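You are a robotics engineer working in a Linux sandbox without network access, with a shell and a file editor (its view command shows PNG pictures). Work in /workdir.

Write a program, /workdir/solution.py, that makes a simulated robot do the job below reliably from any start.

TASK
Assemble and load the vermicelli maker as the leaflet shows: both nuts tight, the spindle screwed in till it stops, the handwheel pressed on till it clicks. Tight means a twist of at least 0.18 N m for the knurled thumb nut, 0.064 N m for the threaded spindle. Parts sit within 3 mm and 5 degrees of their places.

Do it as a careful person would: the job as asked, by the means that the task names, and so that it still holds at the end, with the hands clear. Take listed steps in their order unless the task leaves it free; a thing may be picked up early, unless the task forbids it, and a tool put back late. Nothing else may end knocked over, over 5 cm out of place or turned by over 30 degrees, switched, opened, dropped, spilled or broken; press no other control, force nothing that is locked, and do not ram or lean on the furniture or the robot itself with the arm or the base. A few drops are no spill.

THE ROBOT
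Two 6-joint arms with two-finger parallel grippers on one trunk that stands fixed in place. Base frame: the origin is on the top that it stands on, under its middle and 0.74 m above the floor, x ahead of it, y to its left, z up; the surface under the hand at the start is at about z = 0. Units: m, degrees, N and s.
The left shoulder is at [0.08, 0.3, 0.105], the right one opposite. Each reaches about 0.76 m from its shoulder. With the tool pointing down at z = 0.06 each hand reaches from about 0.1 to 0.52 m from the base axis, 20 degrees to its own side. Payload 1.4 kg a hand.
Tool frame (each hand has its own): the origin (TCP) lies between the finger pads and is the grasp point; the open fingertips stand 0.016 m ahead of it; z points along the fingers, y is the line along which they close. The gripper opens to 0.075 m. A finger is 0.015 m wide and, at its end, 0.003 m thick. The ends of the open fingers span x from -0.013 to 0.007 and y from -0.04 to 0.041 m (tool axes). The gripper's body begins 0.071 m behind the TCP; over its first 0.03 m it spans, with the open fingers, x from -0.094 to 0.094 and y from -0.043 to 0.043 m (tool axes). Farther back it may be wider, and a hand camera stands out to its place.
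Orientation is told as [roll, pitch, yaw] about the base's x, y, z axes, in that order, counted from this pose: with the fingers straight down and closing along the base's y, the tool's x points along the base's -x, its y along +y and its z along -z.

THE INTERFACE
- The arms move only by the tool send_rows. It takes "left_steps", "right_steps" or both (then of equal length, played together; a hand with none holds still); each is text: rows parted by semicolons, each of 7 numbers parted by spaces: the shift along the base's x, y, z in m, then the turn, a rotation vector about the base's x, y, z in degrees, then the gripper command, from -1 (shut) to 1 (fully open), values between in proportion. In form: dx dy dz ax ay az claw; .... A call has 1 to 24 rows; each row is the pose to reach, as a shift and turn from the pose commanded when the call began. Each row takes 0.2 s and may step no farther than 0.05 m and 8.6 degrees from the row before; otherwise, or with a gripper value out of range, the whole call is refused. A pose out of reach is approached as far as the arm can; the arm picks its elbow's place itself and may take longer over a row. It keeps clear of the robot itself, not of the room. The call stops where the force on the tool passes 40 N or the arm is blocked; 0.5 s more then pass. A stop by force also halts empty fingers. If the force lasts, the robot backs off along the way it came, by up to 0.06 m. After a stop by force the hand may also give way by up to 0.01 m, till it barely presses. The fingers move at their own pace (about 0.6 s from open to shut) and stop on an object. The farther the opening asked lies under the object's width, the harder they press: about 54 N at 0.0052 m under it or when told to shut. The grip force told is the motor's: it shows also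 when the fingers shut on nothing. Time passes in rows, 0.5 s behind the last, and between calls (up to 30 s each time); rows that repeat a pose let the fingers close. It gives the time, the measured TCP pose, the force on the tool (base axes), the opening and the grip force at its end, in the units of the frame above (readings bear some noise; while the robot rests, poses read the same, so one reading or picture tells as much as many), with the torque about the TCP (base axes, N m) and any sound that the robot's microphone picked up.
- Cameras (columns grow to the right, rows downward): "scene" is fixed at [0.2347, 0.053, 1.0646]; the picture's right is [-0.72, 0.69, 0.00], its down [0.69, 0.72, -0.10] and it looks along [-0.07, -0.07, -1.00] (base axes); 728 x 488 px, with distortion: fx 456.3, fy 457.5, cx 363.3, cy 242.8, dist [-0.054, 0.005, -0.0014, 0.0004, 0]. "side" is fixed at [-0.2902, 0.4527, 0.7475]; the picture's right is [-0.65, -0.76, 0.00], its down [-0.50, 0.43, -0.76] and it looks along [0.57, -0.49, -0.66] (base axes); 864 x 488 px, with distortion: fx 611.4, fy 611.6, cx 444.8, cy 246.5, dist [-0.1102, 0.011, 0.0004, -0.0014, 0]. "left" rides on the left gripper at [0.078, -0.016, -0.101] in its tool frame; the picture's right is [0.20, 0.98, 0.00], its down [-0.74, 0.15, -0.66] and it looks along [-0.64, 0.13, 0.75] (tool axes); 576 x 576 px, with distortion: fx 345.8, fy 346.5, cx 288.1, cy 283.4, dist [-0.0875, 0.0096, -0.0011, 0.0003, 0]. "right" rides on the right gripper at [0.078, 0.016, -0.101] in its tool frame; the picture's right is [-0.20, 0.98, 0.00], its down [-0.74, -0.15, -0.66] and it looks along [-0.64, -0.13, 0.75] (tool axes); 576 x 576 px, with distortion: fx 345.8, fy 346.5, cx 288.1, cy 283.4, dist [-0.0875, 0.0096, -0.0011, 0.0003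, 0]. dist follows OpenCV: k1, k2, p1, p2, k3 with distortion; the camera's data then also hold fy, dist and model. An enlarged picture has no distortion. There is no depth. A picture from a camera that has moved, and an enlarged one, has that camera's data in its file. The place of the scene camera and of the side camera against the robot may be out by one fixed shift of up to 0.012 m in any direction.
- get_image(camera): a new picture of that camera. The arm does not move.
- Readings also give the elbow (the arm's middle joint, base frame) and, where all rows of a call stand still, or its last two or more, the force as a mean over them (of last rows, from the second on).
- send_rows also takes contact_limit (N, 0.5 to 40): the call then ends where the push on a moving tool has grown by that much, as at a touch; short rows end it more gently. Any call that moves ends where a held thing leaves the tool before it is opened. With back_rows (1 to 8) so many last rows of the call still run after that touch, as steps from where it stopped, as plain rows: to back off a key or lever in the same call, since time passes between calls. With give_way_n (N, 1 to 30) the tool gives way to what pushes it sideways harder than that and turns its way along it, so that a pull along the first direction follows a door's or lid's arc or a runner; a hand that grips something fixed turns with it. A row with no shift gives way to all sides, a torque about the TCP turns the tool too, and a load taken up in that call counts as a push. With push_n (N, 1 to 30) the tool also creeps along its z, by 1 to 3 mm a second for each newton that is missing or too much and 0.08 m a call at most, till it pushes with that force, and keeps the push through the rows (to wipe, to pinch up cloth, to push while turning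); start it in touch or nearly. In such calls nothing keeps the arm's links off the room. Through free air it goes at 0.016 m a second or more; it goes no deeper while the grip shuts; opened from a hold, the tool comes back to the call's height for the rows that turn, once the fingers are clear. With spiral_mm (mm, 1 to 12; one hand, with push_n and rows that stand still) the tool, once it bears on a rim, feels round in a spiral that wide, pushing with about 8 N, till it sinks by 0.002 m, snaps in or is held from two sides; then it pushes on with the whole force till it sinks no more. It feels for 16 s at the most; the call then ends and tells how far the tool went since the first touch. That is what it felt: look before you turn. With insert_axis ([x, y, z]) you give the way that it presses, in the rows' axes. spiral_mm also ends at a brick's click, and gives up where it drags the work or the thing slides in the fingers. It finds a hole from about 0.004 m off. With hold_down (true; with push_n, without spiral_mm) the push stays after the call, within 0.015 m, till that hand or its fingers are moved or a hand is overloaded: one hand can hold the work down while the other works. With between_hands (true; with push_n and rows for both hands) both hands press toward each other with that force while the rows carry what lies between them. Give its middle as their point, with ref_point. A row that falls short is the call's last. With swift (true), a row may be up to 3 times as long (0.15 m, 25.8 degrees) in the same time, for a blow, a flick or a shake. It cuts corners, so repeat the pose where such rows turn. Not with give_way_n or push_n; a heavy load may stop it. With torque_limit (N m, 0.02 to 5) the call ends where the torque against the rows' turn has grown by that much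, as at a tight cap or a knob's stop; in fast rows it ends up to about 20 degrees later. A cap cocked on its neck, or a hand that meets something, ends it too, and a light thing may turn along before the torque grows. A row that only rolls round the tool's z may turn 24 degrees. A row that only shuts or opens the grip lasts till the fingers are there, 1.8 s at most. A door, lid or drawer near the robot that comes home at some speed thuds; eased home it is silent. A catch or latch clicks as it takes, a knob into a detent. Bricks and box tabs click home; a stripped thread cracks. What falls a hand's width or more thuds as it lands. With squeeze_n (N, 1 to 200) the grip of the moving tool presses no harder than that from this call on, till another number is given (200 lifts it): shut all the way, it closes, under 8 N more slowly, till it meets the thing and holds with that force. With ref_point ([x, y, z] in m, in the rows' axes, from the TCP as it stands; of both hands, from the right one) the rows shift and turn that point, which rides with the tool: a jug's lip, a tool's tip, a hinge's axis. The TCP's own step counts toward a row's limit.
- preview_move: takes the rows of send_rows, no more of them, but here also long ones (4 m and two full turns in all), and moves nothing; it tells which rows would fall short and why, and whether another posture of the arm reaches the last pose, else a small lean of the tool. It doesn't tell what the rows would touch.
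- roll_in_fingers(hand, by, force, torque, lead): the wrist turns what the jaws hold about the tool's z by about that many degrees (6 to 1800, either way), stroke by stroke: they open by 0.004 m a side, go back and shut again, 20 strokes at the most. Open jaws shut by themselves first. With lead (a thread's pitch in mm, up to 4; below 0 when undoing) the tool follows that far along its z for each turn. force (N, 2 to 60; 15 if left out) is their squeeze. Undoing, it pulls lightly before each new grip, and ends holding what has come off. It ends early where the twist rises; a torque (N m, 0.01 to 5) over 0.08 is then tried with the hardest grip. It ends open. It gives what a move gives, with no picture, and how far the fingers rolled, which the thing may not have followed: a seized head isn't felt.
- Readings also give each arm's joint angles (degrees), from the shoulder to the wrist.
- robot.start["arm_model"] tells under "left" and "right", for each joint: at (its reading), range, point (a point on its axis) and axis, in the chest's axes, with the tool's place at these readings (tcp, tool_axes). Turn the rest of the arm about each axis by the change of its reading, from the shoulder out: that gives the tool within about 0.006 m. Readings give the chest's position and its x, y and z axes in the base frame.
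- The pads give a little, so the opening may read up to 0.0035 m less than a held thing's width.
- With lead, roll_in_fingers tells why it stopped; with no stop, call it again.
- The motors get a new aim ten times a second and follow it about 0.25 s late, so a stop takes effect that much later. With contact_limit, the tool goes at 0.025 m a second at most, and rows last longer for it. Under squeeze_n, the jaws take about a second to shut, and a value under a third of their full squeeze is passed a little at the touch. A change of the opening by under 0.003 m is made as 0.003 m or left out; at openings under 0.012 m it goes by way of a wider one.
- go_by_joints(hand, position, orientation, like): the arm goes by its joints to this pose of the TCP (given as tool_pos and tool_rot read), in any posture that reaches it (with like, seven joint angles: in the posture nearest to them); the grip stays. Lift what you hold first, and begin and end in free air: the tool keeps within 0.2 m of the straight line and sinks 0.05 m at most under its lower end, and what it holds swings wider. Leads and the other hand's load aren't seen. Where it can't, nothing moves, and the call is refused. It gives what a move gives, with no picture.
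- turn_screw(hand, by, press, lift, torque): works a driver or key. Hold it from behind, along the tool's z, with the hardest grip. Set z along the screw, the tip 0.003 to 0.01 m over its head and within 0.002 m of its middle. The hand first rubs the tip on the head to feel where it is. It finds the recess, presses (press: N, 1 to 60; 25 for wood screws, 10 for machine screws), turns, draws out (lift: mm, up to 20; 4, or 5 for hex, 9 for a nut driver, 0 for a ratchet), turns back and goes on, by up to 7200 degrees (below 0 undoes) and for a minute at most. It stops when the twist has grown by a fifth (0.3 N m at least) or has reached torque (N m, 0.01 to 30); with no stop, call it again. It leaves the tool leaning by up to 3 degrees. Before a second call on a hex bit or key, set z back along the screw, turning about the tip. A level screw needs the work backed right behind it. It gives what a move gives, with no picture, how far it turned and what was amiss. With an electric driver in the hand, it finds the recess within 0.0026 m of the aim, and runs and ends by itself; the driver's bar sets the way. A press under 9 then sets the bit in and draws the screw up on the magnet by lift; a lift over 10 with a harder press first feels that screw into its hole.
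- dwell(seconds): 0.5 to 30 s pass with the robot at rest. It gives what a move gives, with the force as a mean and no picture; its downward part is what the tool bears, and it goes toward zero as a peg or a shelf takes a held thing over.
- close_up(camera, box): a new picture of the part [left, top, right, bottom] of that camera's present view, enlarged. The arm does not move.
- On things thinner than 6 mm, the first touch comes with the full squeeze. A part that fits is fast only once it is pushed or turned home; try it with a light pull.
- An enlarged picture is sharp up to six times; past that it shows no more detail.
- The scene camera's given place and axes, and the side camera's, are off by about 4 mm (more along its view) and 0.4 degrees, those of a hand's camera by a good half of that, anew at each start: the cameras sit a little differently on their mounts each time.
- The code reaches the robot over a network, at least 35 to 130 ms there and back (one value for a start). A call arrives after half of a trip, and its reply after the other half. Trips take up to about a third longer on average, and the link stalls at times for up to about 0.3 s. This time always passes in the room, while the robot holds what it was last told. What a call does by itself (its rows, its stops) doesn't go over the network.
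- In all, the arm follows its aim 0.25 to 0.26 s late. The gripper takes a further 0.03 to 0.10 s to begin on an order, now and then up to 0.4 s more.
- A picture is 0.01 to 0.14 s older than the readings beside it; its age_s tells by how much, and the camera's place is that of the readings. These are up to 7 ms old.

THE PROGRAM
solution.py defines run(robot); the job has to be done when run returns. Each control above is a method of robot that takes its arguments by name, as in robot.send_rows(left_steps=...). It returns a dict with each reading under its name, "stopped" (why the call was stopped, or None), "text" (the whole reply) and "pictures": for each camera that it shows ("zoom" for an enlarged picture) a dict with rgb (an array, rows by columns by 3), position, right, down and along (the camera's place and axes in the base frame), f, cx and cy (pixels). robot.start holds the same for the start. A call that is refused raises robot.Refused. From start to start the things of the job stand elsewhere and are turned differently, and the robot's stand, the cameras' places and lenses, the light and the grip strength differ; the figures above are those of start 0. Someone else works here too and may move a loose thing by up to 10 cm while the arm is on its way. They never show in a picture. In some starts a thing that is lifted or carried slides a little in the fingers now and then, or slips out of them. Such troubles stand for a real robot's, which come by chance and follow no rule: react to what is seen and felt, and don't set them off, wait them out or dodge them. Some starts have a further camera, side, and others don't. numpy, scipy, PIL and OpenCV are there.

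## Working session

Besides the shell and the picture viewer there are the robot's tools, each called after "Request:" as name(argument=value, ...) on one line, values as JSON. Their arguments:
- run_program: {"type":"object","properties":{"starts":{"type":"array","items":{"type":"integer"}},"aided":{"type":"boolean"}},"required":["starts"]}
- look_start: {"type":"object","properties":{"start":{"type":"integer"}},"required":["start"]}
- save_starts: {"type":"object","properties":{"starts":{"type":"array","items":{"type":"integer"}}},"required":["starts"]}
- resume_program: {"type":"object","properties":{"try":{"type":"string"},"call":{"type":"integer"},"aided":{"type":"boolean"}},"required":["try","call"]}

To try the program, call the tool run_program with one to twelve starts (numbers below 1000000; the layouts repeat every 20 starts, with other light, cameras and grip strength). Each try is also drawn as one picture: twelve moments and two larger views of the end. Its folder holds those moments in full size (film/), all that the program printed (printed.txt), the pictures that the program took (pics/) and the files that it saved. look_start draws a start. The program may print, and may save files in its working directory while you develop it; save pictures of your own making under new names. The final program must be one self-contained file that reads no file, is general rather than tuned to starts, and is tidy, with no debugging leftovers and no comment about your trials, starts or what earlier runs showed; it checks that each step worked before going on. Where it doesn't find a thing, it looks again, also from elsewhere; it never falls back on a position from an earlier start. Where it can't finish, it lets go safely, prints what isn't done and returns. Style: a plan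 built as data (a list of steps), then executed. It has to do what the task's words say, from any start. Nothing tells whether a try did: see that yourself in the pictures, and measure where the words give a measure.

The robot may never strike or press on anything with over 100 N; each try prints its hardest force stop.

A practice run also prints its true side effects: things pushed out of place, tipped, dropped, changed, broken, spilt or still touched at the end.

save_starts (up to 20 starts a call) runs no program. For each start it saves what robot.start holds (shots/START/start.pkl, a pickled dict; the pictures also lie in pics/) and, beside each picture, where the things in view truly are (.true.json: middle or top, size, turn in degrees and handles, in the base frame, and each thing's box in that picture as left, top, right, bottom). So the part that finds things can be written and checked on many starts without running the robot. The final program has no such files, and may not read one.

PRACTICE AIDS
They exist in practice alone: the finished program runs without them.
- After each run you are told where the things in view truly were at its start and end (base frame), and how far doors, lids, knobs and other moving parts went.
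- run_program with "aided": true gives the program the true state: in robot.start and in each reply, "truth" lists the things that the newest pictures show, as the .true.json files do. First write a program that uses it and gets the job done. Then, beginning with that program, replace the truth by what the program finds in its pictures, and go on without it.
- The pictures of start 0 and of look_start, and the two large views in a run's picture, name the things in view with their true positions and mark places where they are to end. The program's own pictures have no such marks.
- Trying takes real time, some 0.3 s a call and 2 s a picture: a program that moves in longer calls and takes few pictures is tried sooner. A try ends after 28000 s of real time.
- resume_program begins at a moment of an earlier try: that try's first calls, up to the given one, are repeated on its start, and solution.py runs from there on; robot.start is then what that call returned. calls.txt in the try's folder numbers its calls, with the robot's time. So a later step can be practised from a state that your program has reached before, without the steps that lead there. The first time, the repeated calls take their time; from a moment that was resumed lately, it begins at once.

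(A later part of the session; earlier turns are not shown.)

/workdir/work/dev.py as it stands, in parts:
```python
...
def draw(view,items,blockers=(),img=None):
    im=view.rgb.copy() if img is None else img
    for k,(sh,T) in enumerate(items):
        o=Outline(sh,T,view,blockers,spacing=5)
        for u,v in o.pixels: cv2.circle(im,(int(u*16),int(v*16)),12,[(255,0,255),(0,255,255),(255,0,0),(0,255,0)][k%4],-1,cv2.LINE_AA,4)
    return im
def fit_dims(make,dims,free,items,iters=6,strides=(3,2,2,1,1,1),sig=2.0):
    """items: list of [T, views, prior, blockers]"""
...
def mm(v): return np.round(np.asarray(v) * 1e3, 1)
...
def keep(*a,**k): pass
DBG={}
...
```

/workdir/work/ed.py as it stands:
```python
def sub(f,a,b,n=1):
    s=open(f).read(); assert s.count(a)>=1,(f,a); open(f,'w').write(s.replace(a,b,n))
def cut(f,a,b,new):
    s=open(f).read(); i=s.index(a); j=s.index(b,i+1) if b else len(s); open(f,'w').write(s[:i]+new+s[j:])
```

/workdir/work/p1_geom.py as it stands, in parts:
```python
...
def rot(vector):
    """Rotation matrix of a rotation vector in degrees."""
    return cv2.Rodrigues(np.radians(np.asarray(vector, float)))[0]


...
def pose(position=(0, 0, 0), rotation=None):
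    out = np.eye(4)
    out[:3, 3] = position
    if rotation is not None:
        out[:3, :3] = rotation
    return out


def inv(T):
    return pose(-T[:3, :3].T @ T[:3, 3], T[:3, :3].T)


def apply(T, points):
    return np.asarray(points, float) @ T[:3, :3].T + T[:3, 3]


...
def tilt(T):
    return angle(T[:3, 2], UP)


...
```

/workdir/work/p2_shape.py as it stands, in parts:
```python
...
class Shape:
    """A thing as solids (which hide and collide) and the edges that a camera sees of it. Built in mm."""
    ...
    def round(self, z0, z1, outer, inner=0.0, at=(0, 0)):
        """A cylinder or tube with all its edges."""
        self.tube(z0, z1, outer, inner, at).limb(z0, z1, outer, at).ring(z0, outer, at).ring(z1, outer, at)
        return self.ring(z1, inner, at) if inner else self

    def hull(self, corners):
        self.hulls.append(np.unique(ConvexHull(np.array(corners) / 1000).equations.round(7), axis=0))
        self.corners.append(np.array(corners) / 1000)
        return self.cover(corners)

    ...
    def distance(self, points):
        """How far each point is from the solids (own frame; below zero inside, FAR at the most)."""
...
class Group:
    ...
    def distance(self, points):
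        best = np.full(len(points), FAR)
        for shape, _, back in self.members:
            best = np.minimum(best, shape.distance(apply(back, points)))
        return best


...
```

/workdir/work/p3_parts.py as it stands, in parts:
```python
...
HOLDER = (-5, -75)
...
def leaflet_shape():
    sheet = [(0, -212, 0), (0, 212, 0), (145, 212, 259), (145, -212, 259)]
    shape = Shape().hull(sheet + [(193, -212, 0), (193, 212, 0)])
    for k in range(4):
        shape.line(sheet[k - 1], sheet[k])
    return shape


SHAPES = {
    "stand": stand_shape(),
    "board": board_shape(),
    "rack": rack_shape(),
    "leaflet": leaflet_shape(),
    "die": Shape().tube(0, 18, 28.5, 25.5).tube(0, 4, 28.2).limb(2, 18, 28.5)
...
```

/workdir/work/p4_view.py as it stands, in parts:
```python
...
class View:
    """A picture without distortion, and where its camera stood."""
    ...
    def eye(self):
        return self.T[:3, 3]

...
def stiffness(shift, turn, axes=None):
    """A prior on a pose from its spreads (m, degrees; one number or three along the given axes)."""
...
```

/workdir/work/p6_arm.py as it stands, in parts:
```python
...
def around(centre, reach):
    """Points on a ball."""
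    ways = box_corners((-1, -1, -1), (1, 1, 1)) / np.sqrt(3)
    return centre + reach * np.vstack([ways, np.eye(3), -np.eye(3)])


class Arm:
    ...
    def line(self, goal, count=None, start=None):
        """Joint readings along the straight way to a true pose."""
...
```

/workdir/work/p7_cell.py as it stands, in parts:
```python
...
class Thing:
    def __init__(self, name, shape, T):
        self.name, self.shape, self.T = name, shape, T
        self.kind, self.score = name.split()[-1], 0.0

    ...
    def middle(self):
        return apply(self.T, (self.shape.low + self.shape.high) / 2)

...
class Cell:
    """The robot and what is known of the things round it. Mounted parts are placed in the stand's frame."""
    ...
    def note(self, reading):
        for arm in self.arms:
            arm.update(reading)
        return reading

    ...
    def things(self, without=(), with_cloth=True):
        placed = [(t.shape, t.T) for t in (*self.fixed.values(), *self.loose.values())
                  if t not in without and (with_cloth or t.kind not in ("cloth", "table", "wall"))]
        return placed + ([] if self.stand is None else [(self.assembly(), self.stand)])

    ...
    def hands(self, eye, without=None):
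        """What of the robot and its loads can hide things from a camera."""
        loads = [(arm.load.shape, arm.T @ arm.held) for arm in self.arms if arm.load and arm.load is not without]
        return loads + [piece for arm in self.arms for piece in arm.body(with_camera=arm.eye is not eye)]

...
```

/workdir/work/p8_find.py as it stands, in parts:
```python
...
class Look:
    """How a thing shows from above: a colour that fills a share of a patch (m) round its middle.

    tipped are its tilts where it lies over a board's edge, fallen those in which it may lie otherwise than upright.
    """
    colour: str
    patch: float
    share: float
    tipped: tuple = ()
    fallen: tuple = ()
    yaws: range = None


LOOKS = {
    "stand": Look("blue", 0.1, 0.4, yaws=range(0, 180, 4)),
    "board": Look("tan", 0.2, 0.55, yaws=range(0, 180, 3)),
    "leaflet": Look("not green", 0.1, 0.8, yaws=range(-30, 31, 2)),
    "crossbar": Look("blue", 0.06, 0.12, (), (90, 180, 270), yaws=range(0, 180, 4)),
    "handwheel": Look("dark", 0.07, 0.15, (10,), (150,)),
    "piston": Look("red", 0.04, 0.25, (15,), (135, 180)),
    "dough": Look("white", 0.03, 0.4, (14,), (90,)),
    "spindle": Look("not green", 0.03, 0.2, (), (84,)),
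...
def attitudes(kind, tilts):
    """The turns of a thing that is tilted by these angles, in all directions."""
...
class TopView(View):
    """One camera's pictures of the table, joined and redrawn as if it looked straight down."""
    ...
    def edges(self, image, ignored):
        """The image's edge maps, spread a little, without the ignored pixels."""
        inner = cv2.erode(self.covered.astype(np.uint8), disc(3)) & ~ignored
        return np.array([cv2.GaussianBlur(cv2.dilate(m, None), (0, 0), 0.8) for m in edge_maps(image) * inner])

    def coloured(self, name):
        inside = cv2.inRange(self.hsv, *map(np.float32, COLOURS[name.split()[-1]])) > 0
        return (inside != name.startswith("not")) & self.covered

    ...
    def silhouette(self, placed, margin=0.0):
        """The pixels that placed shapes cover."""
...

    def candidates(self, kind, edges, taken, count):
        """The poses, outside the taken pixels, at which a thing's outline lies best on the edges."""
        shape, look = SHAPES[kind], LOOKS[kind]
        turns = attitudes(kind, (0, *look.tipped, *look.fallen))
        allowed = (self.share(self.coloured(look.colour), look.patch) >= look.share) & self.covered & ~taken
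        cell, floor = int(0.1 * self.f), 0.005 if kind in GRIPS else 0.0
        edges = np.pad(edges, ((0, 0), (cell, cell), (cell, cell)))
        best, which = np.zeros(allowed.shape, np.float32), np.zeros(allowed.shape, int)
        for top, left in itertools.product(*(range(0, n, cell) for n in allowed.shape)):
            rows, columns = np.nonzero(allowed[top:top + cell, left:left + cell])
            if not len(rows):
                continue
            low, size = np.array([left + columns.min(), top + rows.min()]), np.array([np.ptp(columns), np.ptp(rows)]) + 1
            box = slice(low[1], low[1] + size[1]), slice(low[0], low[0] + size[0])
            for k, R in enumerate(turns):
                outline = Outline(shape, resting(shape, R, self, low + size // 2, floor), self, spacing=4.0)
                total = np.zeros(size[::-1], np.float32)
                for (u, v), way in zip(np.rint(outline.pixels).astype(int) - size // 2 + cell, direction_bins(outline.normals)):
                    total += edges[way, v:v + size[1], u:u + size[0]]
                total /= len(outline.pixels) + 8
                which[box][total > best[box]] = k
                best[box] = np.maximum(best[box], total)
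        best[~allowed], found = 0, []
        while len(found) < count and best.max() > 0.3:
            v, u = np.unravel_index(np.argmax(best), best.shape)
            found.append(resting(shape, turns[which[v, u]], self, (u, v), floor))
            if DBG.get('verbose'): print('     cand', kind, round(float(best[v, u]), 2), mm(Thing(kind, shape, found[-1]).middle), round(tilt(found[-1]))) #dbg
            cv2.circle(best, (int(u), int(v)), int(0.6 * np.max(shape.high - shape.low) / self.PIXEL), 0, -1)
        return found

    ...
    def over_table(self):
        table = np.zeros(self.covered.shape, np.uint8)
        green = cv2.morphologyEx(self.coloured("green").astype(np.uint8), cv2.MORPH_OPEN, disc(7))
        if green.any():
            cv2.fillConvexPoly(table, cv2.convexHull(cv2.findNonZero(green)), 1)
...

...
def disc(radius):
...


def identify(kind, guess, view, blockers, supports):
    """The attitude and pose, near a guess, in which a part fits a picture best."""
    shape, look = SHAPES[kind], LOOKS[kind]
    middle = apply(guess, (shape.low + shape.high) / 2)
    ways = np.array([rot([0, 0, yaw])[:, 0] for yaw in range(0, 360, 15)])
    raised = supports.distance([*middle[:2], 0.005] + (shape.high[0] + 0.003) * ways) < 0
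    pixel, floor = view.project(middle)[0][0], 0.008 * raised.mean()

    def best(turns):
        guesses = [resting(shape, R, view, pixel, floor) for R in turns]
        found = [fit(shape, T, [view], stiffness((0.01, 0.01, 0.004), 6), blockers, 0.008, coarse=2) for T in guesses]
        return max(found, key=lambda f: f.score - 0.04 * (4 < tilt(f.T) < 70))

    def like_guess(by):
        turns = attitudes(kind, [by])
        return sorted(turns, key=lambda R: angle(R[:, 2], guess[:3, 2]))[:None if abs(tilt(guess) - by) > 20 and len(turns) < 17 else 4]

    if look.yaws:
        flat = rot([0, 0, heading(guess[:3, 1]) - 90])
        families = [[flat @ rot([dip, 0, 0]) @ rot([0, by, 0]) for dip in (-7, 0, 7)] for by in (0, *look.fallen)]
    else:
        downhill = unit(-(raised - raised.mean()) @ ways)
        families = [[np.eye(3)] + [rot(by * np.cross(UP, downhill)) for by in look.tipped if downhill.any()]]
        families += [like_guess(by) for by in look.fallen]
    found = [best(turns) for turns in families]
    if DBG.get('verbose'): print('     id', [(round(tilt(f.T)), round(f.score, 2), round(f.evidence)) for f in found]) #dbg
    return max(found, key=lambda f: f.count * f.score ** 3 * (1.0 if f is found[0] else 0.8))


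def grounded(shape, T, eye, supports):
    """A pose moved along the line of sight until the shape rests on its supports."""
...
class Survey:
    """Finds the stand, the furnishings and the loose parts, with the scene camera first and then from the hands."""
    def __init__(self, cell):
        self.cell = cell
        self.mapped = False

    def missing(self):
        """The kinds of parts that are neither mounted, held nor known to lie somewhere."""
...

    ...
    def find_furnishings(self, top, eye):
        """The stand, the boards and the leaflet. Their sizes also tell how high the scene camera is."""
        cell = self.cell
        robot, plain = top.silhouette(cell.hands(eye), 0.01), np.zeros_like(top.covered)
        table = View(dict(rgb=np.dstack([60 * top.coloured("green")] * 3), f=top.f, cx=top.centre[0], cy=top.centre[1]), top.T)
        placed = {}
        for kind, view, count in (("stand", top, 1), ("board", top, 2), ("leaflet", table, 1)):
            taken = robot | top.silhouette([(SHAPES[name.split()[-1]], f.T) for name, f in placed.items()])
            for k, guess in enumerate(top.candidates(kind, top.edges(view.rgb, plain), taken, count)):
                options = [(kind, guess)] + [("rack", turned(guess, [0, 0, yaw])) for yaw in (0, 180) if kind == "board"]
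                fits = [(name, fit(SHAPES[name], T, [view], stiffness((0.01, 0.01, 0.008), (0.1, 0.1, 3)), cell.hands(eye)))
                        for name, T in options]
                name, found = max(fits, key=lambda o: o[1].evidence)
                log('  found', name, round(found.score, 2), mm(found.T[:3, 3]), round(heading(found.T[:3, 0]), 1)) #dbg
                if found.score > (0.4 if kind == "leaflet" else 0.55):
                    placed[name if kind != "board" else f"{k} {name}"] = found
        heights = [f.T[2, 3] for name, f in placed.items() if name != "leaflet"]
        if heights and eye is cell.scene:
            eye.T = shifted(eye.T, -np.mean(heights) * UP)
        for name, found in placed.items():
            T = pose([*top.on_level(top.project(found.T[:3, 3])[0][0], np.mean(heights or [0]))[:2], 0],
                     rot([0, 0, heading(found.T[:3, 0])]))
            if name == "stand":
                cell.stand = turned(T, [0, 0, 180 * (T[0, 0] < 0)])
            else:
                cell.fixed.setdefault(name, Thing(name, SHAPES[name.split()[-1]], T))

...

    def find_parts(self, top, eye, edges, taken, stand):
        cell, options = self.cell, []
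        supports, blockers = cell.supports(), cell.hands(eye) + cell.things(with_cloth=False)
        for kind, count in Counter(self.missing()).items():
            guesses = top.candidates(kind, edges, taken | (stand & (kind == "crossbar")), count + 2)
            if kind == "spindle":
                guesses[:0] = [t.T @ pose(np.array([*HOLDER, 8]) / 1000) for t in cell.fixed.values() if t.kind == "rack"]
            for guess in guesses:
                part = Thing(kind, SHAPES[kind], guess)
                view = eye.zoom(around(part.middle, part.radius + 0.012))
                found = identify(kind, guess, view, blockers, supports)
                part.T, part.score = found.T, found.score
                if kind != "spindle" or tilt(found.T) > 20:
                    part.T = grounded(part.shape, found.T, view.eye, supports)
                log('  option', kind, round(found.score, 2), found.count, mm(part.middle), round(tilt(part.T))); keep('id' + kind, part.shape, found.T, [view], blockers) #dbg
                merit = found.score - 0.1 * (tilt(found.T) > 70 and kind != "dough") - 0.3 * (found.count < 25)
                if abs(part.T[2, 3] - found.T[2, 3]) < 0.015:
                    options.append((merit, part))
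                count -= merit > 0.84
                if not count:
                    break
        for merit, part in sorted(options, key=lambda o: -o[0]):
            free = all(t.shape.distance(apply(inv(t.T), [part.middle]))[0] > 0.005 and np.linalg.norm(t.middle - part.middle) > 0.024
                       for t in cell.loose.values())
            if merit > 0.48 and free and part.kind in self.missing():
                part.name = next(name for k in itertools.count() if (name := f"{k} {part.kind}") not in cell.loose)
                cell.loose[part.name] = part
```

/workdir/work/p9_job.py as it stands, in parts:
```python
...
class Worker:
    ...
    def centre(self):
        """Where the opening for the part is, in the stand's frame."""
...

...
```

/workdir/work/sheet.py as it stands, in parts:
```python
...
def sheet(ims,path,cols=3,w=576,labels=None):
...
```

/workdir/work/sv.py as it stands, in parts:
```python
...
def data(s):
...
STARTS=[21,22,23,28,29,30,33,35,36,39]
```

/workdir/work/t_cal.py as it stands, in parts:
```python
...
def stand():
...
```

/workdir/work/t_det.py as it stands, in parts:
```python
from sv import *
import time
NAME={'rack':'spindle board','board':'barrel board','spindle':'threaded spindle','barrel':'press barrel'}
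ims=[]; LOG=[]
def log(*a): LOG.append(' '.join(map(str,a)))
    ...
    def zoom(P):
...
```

View /workdir/work/a.png

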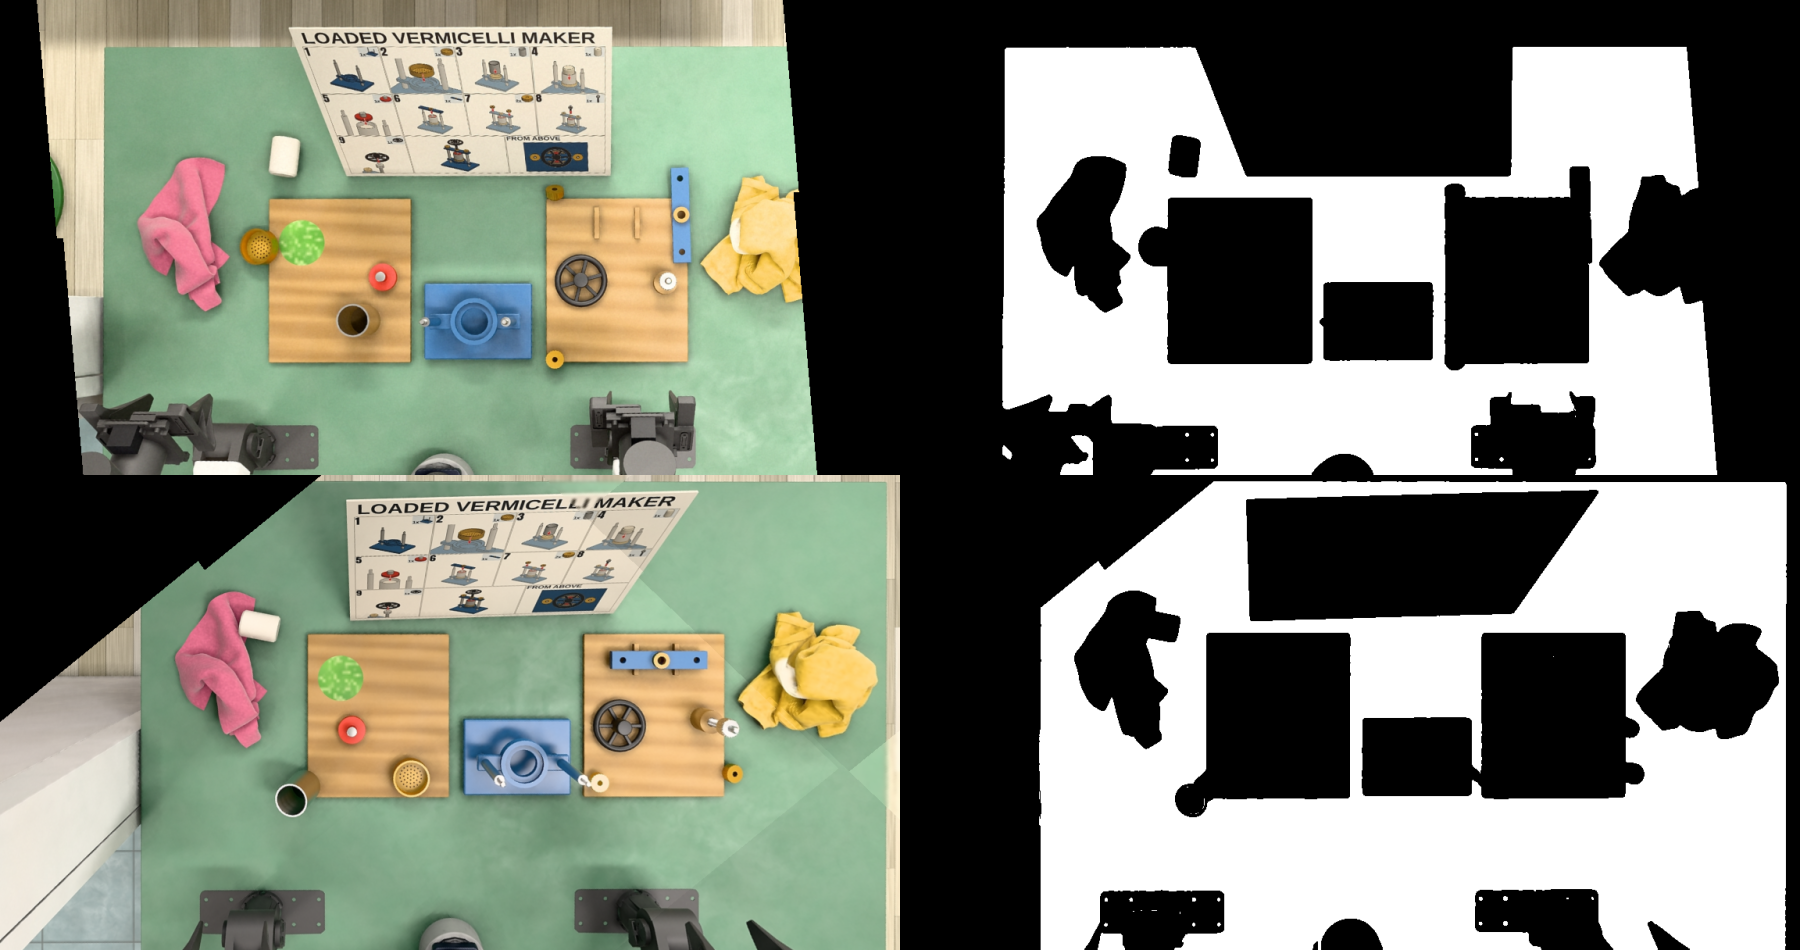

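```bash
cd /workdir/work; cat > t_x.py <<'E'
from sv import *
ims=[]; DBG['verbose']=1
for s in (22,):
    D=data(s); tiles=[View(p) for p in D['tiles']]; views=[View(D['whole']['scene'])]+tiles
    top=TopView(views); print(top.eye)
    table = View(dict(rgb=np.dstack([60 * top.coloured("green")] * 3), f=top.f, cx=top.centre[0], cy=top.centre[1]), top.T)
    plain=np.zeros_like(top.covered)
    c=top.candidates('leaflet',top.edges(table.rgb,plain),plain,3)
    t=[t for t in D['things'] if 'leaflet' in t['name']][0]; print(t)
    T=pose(np.array(t['centre'])-[.0965,0,.133],rot([0,0,t['yaw']+90]))
    ims.append(draw(top,[(SHAPES['leaflet'],x) for x in [T]+c]))
sheet(ims,'a.png',1,1100)
E
python3 t_x.py
```

```text
[0.559  0.1516 1.0304]
     cand leaflet 0.61 [646.2 -49.8 129.5] 0
     cand leaflet 0.53 [105.2 260.6 129.5] 0
     cand leaflet 0.49 [168.6 552.4 129.5] 0
{'name': 'vermicelli maker leaflet', 'centre': [0.628, -0.048, 0.133], 'size': [0.42, 0.193, 0.265], 'yaw': -88.0, 'tilt': 0, 'foot_top_z': [0.0, 0.265], 'box': [450, 84, 637, 272]}
```

View /workdir/work/a.png

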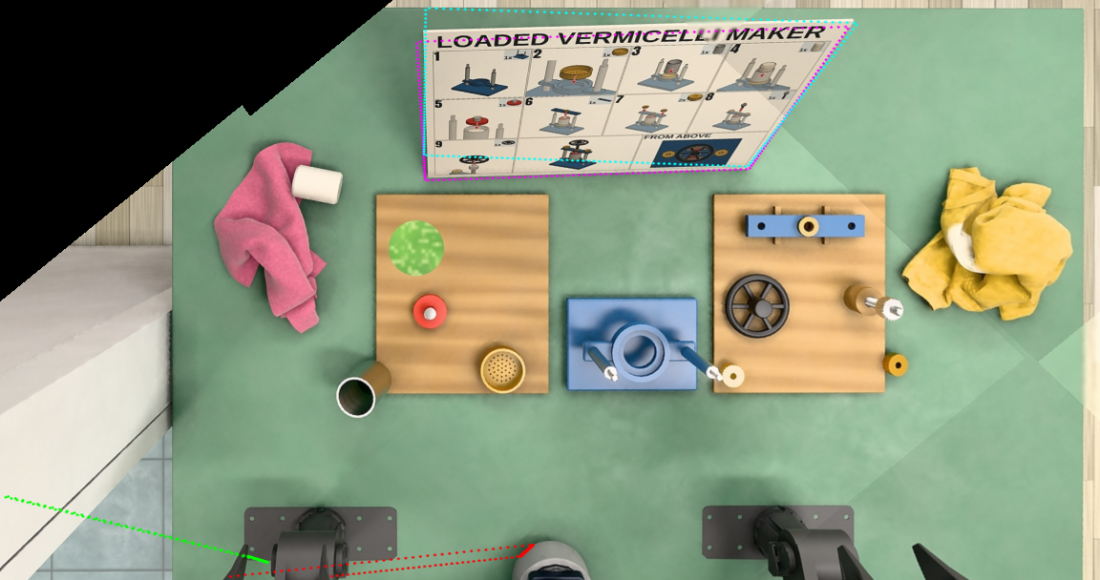

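```bash
cd /workdir/work; cat > t_x.py <<'E'
from sv import *
def make(x=145,z=259,w=212,x0=0):
    sheet = [(x0, -w, 0), (x0, w, 0), (x, w, z), (x, -w, z)]
    shape = Shape().hull(sheet + [(193, -w, 0), (193, w, 0)])
    for k in range(4): shape.line(sheet[k - 1], sheet[k])
    return shape
items=[]
for s in STARTS:
    D=data(s); tiles=[View(p) for p in D['tiles']]; views=[View(D['whole']['scene'])]+tiles
    cell=Cell(type('R',(),{'start':D['start']})()); cell.note(D['reading']); S=Survey(cell); S.find_furnishings(TopView(views),cell.scene)
    for v in views: v.T=cell.scene.T
    top=TopView(views)
    table = View(dict(rgb=np.dstack([60 * top.coloured("green")] * 3), f=top.f, cx=top.centre[0], cy=top.centre[1]), top.T)
    t=[t for t in D['things'] if 'leaflet' in t['name']][0]; st=[t for t in D['things'] if 'maker stand' in t['name']][0]
    off=cell.stand[:3,3]-st['centre']; off[2]=0
    R=rot([0,0,t['yaw']+90]); T=pose(np.array(t['centre'])+off-R@[.0965,0,.133],R)
    items.append([T,[table],stiffness((.003,.003,.0001),(.01,.01,1)),[]]); top.blurs={}
fit_dims(make,dict(x=145,z=259,w=212,x0=0),['x','z','w'],items,strides=(4,4,3,3,2,2,1,1),sig=10)
E
python3 t_x.py | tail -1
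```

```text
{'x': '154.20+-0.48', 'z': '265.34+-1.81', 'w': '212.54+-0.18'} [0.61, 0.93, 0.95, 0.94, 0.92, 0.68, 0.9, 0.93, 0.93, 0.97]
```

```bash
cd /workdir/work; python3 - <<'E'
from ed import *
sub('p3_parts.py','sheet = [(0, -212, 0), (0, 212, 0), (145, 212, 259), (145, -212, 259)]','sheet = [(0, -212, 0), (0, 212, 0), (153, 212, 265), (153, -212, 265)]')
f='p8_find.py'
sub(f,'''    def candidates(self, kind, edges, taken, count):
        """The poses, outside the taken pixels, at which a thing's outline lies best on the edges."""
        shape, look = SHAPES[kind], LOOKS[kind]
        turns = attitudes(kind, (0, *look.tipped, *look.fallen))''','''    def candidates(self, kind, edges, taken, count, fallen=False):
        """The poses, outside the taken pixels, at which a thing's outline lies best on the edges."""
        shape, look = SHAPES[kind], LOOKS[kind]
        turns = attitudes(kind, look.fallen if fallen else (0, *look.tipped))''')
sub(f,'''        robot, plain = top.silhouette(cell.hands(eye), 0.01), np.zeros_like(top.covered)
''','''        robot, beyond = top.silhouette(cell.hands(eye), 0.01), cv2.erode(top.over_table().astype(np.uint8), disc(6)) == 0
''')
sub(f,'top.edges(view.rgb, plain)','top.edges(view.rgb, beyond)')
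sub(f,'''        self.mapped = False
''','''        self.mapped, self.disproved = False, []
''')
cut(f,'    def find_parts(self',None,'''    def find_parts(self, top, eye, edges, taken, stand):
        """Search for the parts as they usually lie, then as if fallen over. Sure finds hide their pixels from the rest."""
        cell, examined, doubtful = self.cell, [], []
        for fallen, kind in itertools.product((False, False, True), LOOKS):
            count = self.missing().count(kind)
            guesses = top.candidates(kind, edges, taken | (stand & (kind == "crossbar")), count + 2, fallen) if count else []
            if count and kind == "spindle":
                guesses[:0] = [t.T @ pose(np.array([*HOLDER, 8]) / 1000) for t in cell.fixed.values() if t.kind == "rack"]
            for part in (Thing(kind, SHAPES[kind], guess) for guess in guesses):
                if kind in self.missing() and not among(part, examined, 0.006):
                    examined.append(Thing(kind, part.shape, part.T))
                    if not self.examine(part, eye):
                        continue
                    if part.score < 0.72:
                        doubtful.append(part)
                    elif self.accept(part):
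                        taken = taken | top.silhouette([(part.shape, part.T)], 0.001)
        for part in sorted(doubtful, key=lambda p: 0.1 * (tilt(p.T) > 70) - p.score):
            if part.score > 0.45 and not among(part, self.disproved, 0.015):
                self.accept(part)

    def examine(self, part, eye):
        """Take a close look at a guessed part. Gives whether it could lie there."""
        cell = self.cell
        supports, blockers = cell.supports(), cell.hands(eye) + cell.things(with_cloth=False)
        view = eye.zoom(around(part.middle, part.radius + 0.012))
        found = identify(part.kind, part.T, view, blockers, supports)
        in_holder = part.kind == "spindle" and tilt(found.T) < 20
        part.T, part.score = found.T if in_holder else grounded(part.shape, found.T, view.eye, supports), found.score
        log('  option', part.kind, round(found.score, 2), found.count, mm(part.middle), round(tilt(part.T)), mm(part.T[2, 3] - found.T[2, 3])); keep('id' + part.kind, part.shape, found.T, [view], blockers) #dbg
        return found.count > 25 and abs(part.T[2, 3] - found.T[2, 3]) < 0.015 and part.middle[2] < 0.02 + part.radius

    def accept(self, part):
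        cell = self.cell
        free = all(t.shape.distance(apply(inv(t.T), [part.middle]))[0] > 0.005 and np.linalg.norm(t.middle - part.middle) > 0.024
                   for t in cell.loose.values())
        if free and part.kind in self.missing():
            part.name = next(name for k in itertools.count() if (name := f"{k} {part.kind}") not in cell.loose)
            cell.loose[part.name] = part
        return part.name in cell.loose
''')
sub(f,'''def identify(kind''','''def among(part, others, within):
    return any(t.kind == part.kind and np.linalg.norm(t.middle - part.middle) < within for t in others)


def identify(kind''')
E
python3 t_det.py
```

```text
21 22 s 9 missing [] n 22 nut 0.76 e[-85, 466, 5] t89/52 | die 0.74 e[-12, -721, 14] t92/12 | dough 0.68 e[0, 0, 0] t90/90
22 19 s 9 missing [] n 19 leaflet 0.00 e[14, -3, 0] t0/0 | nut 0.94 e[2, 4, 6] t13/10 | dough 0.70 e[1, 3, 0] t91/89
23 17 s 9 missing [] n 14 
28 22 s 9 missing [] n 17 die 0.76 e[-65, -721, 14] t89/13
29 22 s 9 missing [] n 19 
30 18 s 8 missing [] n 18 die 0.96 e[1, 0, 4] t8/0 | dough 0.70 e[0, 1, 0] t1/0
33 18 s 9 missing [] n 14 
35 20 s 9 missing [] n 18 die 0.92 e[-1, 1, 4] t8/0 | dough 0.67 e[-2, 1, 1] t91/90
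36 20 s 9 missing [] n 17 nut 0.52 e[0, 1, -1] t2/33
39 17 s 9 missing [] n 13 crossbar 0.92 e[-4, -1, 8] t1/0
```

```bash
cd /workdir/work; python3 t_det.py 21 28 36 | cut -c1-120
```

```text
21 21 s 9 missing [] n 22 nut 0.76 e[-85, 466, 5] t89/52 | die 0.74 e[-12, -721, 14] t92/12 | dough 0.68 e[0, 0, 0] t90/
  found stand 0.81 [247.1 -45.3  -2.4] 0.1
  found board 0.89 [311.3 175.1  -0.8] -0.0
  found rack 0.75 [ 312.1 -266.8   -1. ] 0.1
  found leaflet 0.64 [478.6 -45.3  -2.8] -0.0
  option crossbar 0.91 125 [ 414.6 -367.8   16.6] 2 3.5
  option handwheel 0.92 86 [ 311.4 -209.6   21.3] 2 0.3
  option piston 0.91 58 [316.8 104.6  19.7] 1 -0.0
  option dough 0.59 51 [ 310.  -337.3   67.8] 3 30.7
  option dough 0.29 57 [495.8 249.1  29.6] 2 0.7
  option dough 0.34 64 [ 380.7 -466.6   21.9] 88 -0.1
  option spindle 0.93 59 [ 309.1 -343.3   54.9] 2 0.0
  option barrel 0.86 67 [248.7 135.2  42.2] 1 0.5
  option die 0.56 61 [364.3 299.8  15.5] 14 -2.6
  option die 0.44 33 [ 309.3 -334.4   67. ] 93 31.0
  option die 0.47 39 [ 447.8 -184.2   36.6] 90 5.9
  option nut 0.76 46 [363.8 298.1  16.9] 89 1.4
  option nut 0.94 37 [ 186.4 -168.1   16.1] 1 4.6
  option die 0.55 61 [364.4 299.9  15.7] 14 -1.0
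  option dough 0.68 59 [506.3 258.   21.1] 90 0.1
  option dough 0.22 33 [ 671.3 -277.2   21.1] 90 0.3
  option dough 0.38 64 [ 375.6 -462.9   22.2] 93 2.6
  option die 0.74 71 [ 353.1 -422.9   28.9] 92 0.7
28 23 s 9 missing [] n 17 die 0.76 e[-65, -721, 14] t89/13
  found stand 0.82 [304.7  49.4   0.8] 0.0
  found rack 0.8 [ 368.1 -172.2    0.5] -0.5
  found board 0.83 [365.  272.   -1.2] -0.3
  found leaflet 0.94 [534.5  83.3   3.1] -0.2
  option crossbar 0.88 123 [ 465.8 -118.9   22.7] 4 5.7
  option handwheel 0.9 82 [ 375.4 -156.2   21.1] 0 -0.1
  option piston 0.95 46 [488.2 309.7  20. ] 1 3.9
  option dough 0.76 55 [343.2 315.2  37.1] 0 0.4
  option spindle 0.83 60 [ 362.  -248.5   54.9] 2 0.0
  option barrel 0.8 64 [264.8 398.5  39.6] 16 -2.0
  option die 0.61 54 [472.4 394.8  16. ] 15 -1.4
  option die 0.47 34 [ 359.  -244.3   66.6] 89 29.8
  option die 0.51 42 [ 431.1 -170.6   36.5] 90 -0.2
  option nut 0.91 34 [ 270.  -176.5   16.3] 2 0.3
  option nut 0.93 35 [ 256.6 -111.8   16.2] 2 0.5
  option die 0.6 54 [472.4 394.8  16. ] 15 -1.1
  option die 0.76 61 [ 407.6 -327.8   28.7] 89 0.0
36 21 s 9 missing [] n 17 nut 0.52 e[0, 1, -1] t2/33
  found stand 0.82 [304.   -7.8   7.8] -0.3
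  found rack 0.82 [ 369.3 -230.1    4.7] -0.3
  found board 0.85 [370.8 213.1   5.7] -0.3
  found leaflet 0.96 [536.4  -8.4  10.4] -0.3
  option crossbar 0.92 162 [ 473.7 -294.1   16.2] 1 -7.1
  option handwheel 0.87 109 [ 374.8 -191.2   21.1] 0 -0.4
  option piston 0.92 53 [498.1 238.7  19.9] 1 3.3
  option dough 0.78 77 [403.4 311.   37.1] 0 2.6
  option spindle 0.8 71 [ 363.1 -305.5   54.9] 1 0.0
  option barrel 0.82 110 [350.4 238.7  42.1] 0 -0.9
  option die 0.73 85 [293.5 338.7  15. ] 12 -3.3
  option nut 0.89 41 [ 310.7 -329.9   16.2] 2 1.9
  option nut 0.52 41 [ 473.3 -104.1   10.4] 2 2.5
  option nut 0.62 18 [ 347.3 -286.3   45.9] 1 29.9
  option nut 0.0 8 [ 362.1 -296.1   46. ] 0 30.0
  option nut 0.46 79 [ 347.6 -220.8   21.9] 91 0.0
  option nut 0.43 84 [ 404.4 -374.8   13.9] 88 -0.0
```

View /workdir/work/a.png

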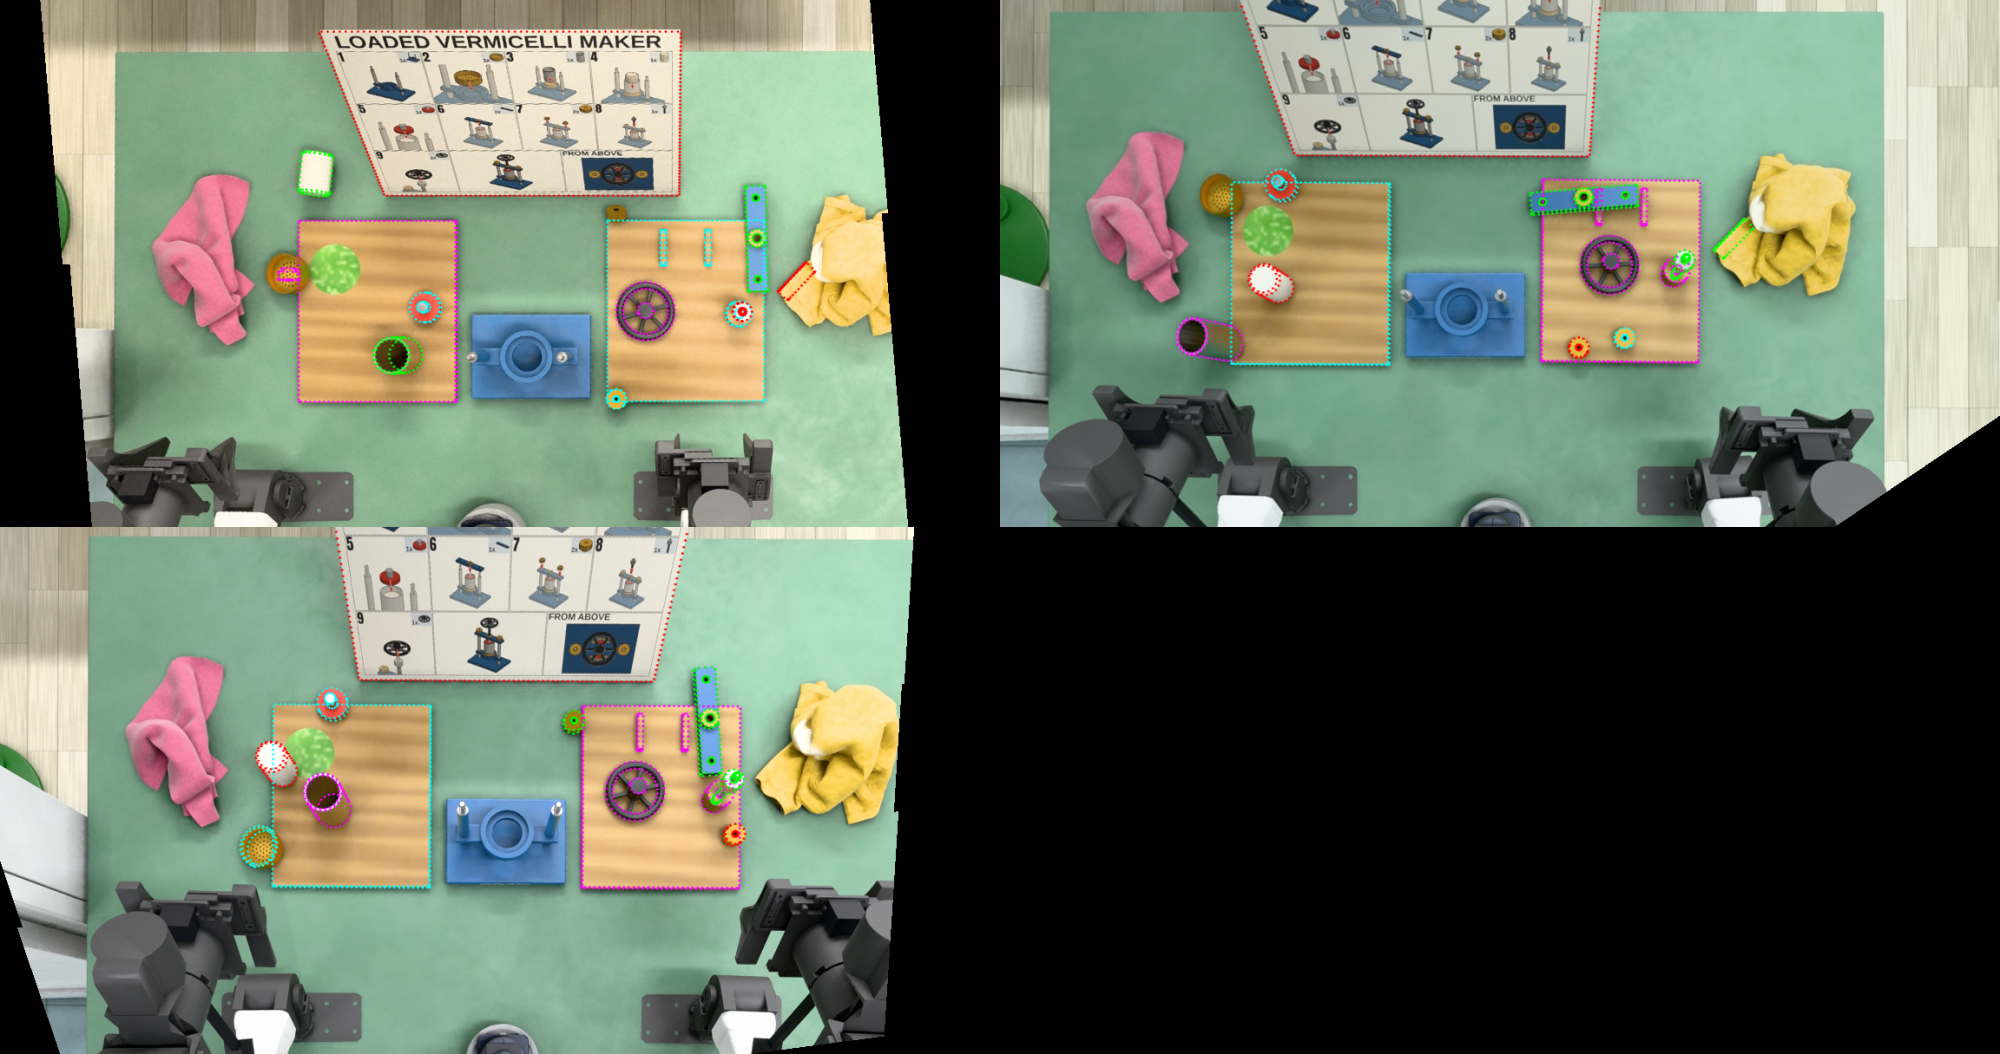

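```bash
cd /workdir/work; python3 - <<'E'
from ed import *
f='p8_find.py'
sub(f,'''        turns = attitudes(kind, look.fallen if fallen else (0, *look.tipped))''','''        turns = attitudes(kind, (0, *look.tipped) + (look.fallen if fallen or look.rolls else ()))''')
sub(f,'''    yaws: range = None
''','''    yaws: range = None
    rolls: bool = False
''')
sub(f,'Look("white", 0.03, 0.4, (14,), (90,)),','Look("white", 0.03, 0.4, (14,), (90,), rolls=True),')
cut(f,'    def find_parts(self','    def examine(','''    def find_parts(self, top, eye, edges, taken, stand):
        """Search for the parts as they usually lie, then as if fallen over. Each find hides its pixels from the rest."""
        cell, examined, options = self.cell, [], []
        for (fallen, need), kind in itertools.product(((False, 0.72), (False, 0.5), (True, 0.4)), LOOKS):
            count = self.missing().count(kind)
            if not count:
                continue
            guesses = top.candidates(kind, edges, taken | (stand & (kind == "crossbar")), count + 2, fallen)
            if kind == "spindle":
                guesses[:0] = [t.T @ pose(np.array([*HOLDER, 8]) / 1000) for t in cell.fixed.values() if t.kind == "rack"]
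            for part in (Thing(kind, SHAPES[kind], guess) for guess in guesses):
                if sum(p.kind == kind and merit(p) > 0.8 and p.name == kind for p in options) < count and not among(part, examined, 0.006):
                    examined.append(Thing(kind, part.shape, part.T))
                    if self.examine(part, eye) and (merit(part) > 0.8 or not among(part, self.disproved, 0.015)):
                        options.append(part)
            for part in sorted(options, key=merit, reverse=True):
                if part.name == kind and merit(part) > need and self.accept(part):
                    taken = taken | top.silhouette([(part.shape, part.T)], 0.001)

''')
sub(f,'''def among(''','''def merit(part):
    return part.score - 0.2 * (tilt(part.T) > 70 and not LOOKS[part.kind].rolls)


def among(''')
sub(f,'''self.kind, self.score''','''self.kind, self.score''') if 0 else None
E
python3 t_det.py; sed -i "s/^ims=\[\]; LOG=\[\]/ims=[]; LOG=[]; DBG['verbose']=os.environ.get('V')/; s/^import time/import time,os/" t_det.py; V=1 python3 t_det.py 21 | grep -i nut
```

```text
21 23 s 9 missing [] n 21 dough 0.68 e[0, 0, 0] t90/90 | die 0.56 e[-1, 1, 0] t14/12
22 20 s 9 missing [] n 17 leaflet 0.00 e[14, -3, 0] t0/0 | nut 0.94 e[2, 4, 6] t13/10 | dough 0.70 e[1, 3, 0] t91/89
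23 19 s 9 missing [] n 16 
28 22 s 9 missing [] n 19 die 0.61 e[0, 1, 1] t15/13
29 22 s 9 missing [] n 18 
30 18 s 8 missing [] n 16 die 0.96 e[1, 0, 4] t8/0 | dough 0.69 e[0, 1, 0] t1/0
33 18 s 9 missing [] n 16 
35 21 s 9 missing [] n 18 die 0.92 e[-1, 1, 4] t8/0 | dough 0.67 e[-2, 1, 1] t91/90
36 24 s 9 missing [] n 19 nut 0.52 e[0, 1, -1] t2/33
39 22 s 9 missing [] n 17 crossbar 0.92 e[-4, -1, 8] t1/0
     cand nut 0.63 [361.4 299.8  16.6] 32
     cand nut 0.59 [ 185.9 -168.3   14.9] 14
     cand nut 0.55 [377.4 304.3  17.5] 50
     cand nut 0.53 [ 450.3 -166.    16.6] 32
  option nut 0.76 46 [363.8 298.1  16.9] 89 1.4
  option nut 0.94 37 [ 186.4 -168.1   16.1] 1 4.6
  option nut 0.69 55 [369.8 301.7  14.1] 92 0.9
  option nut 0.79 41 [ 449.1 -167.7   12.7] 50 -1.8
```

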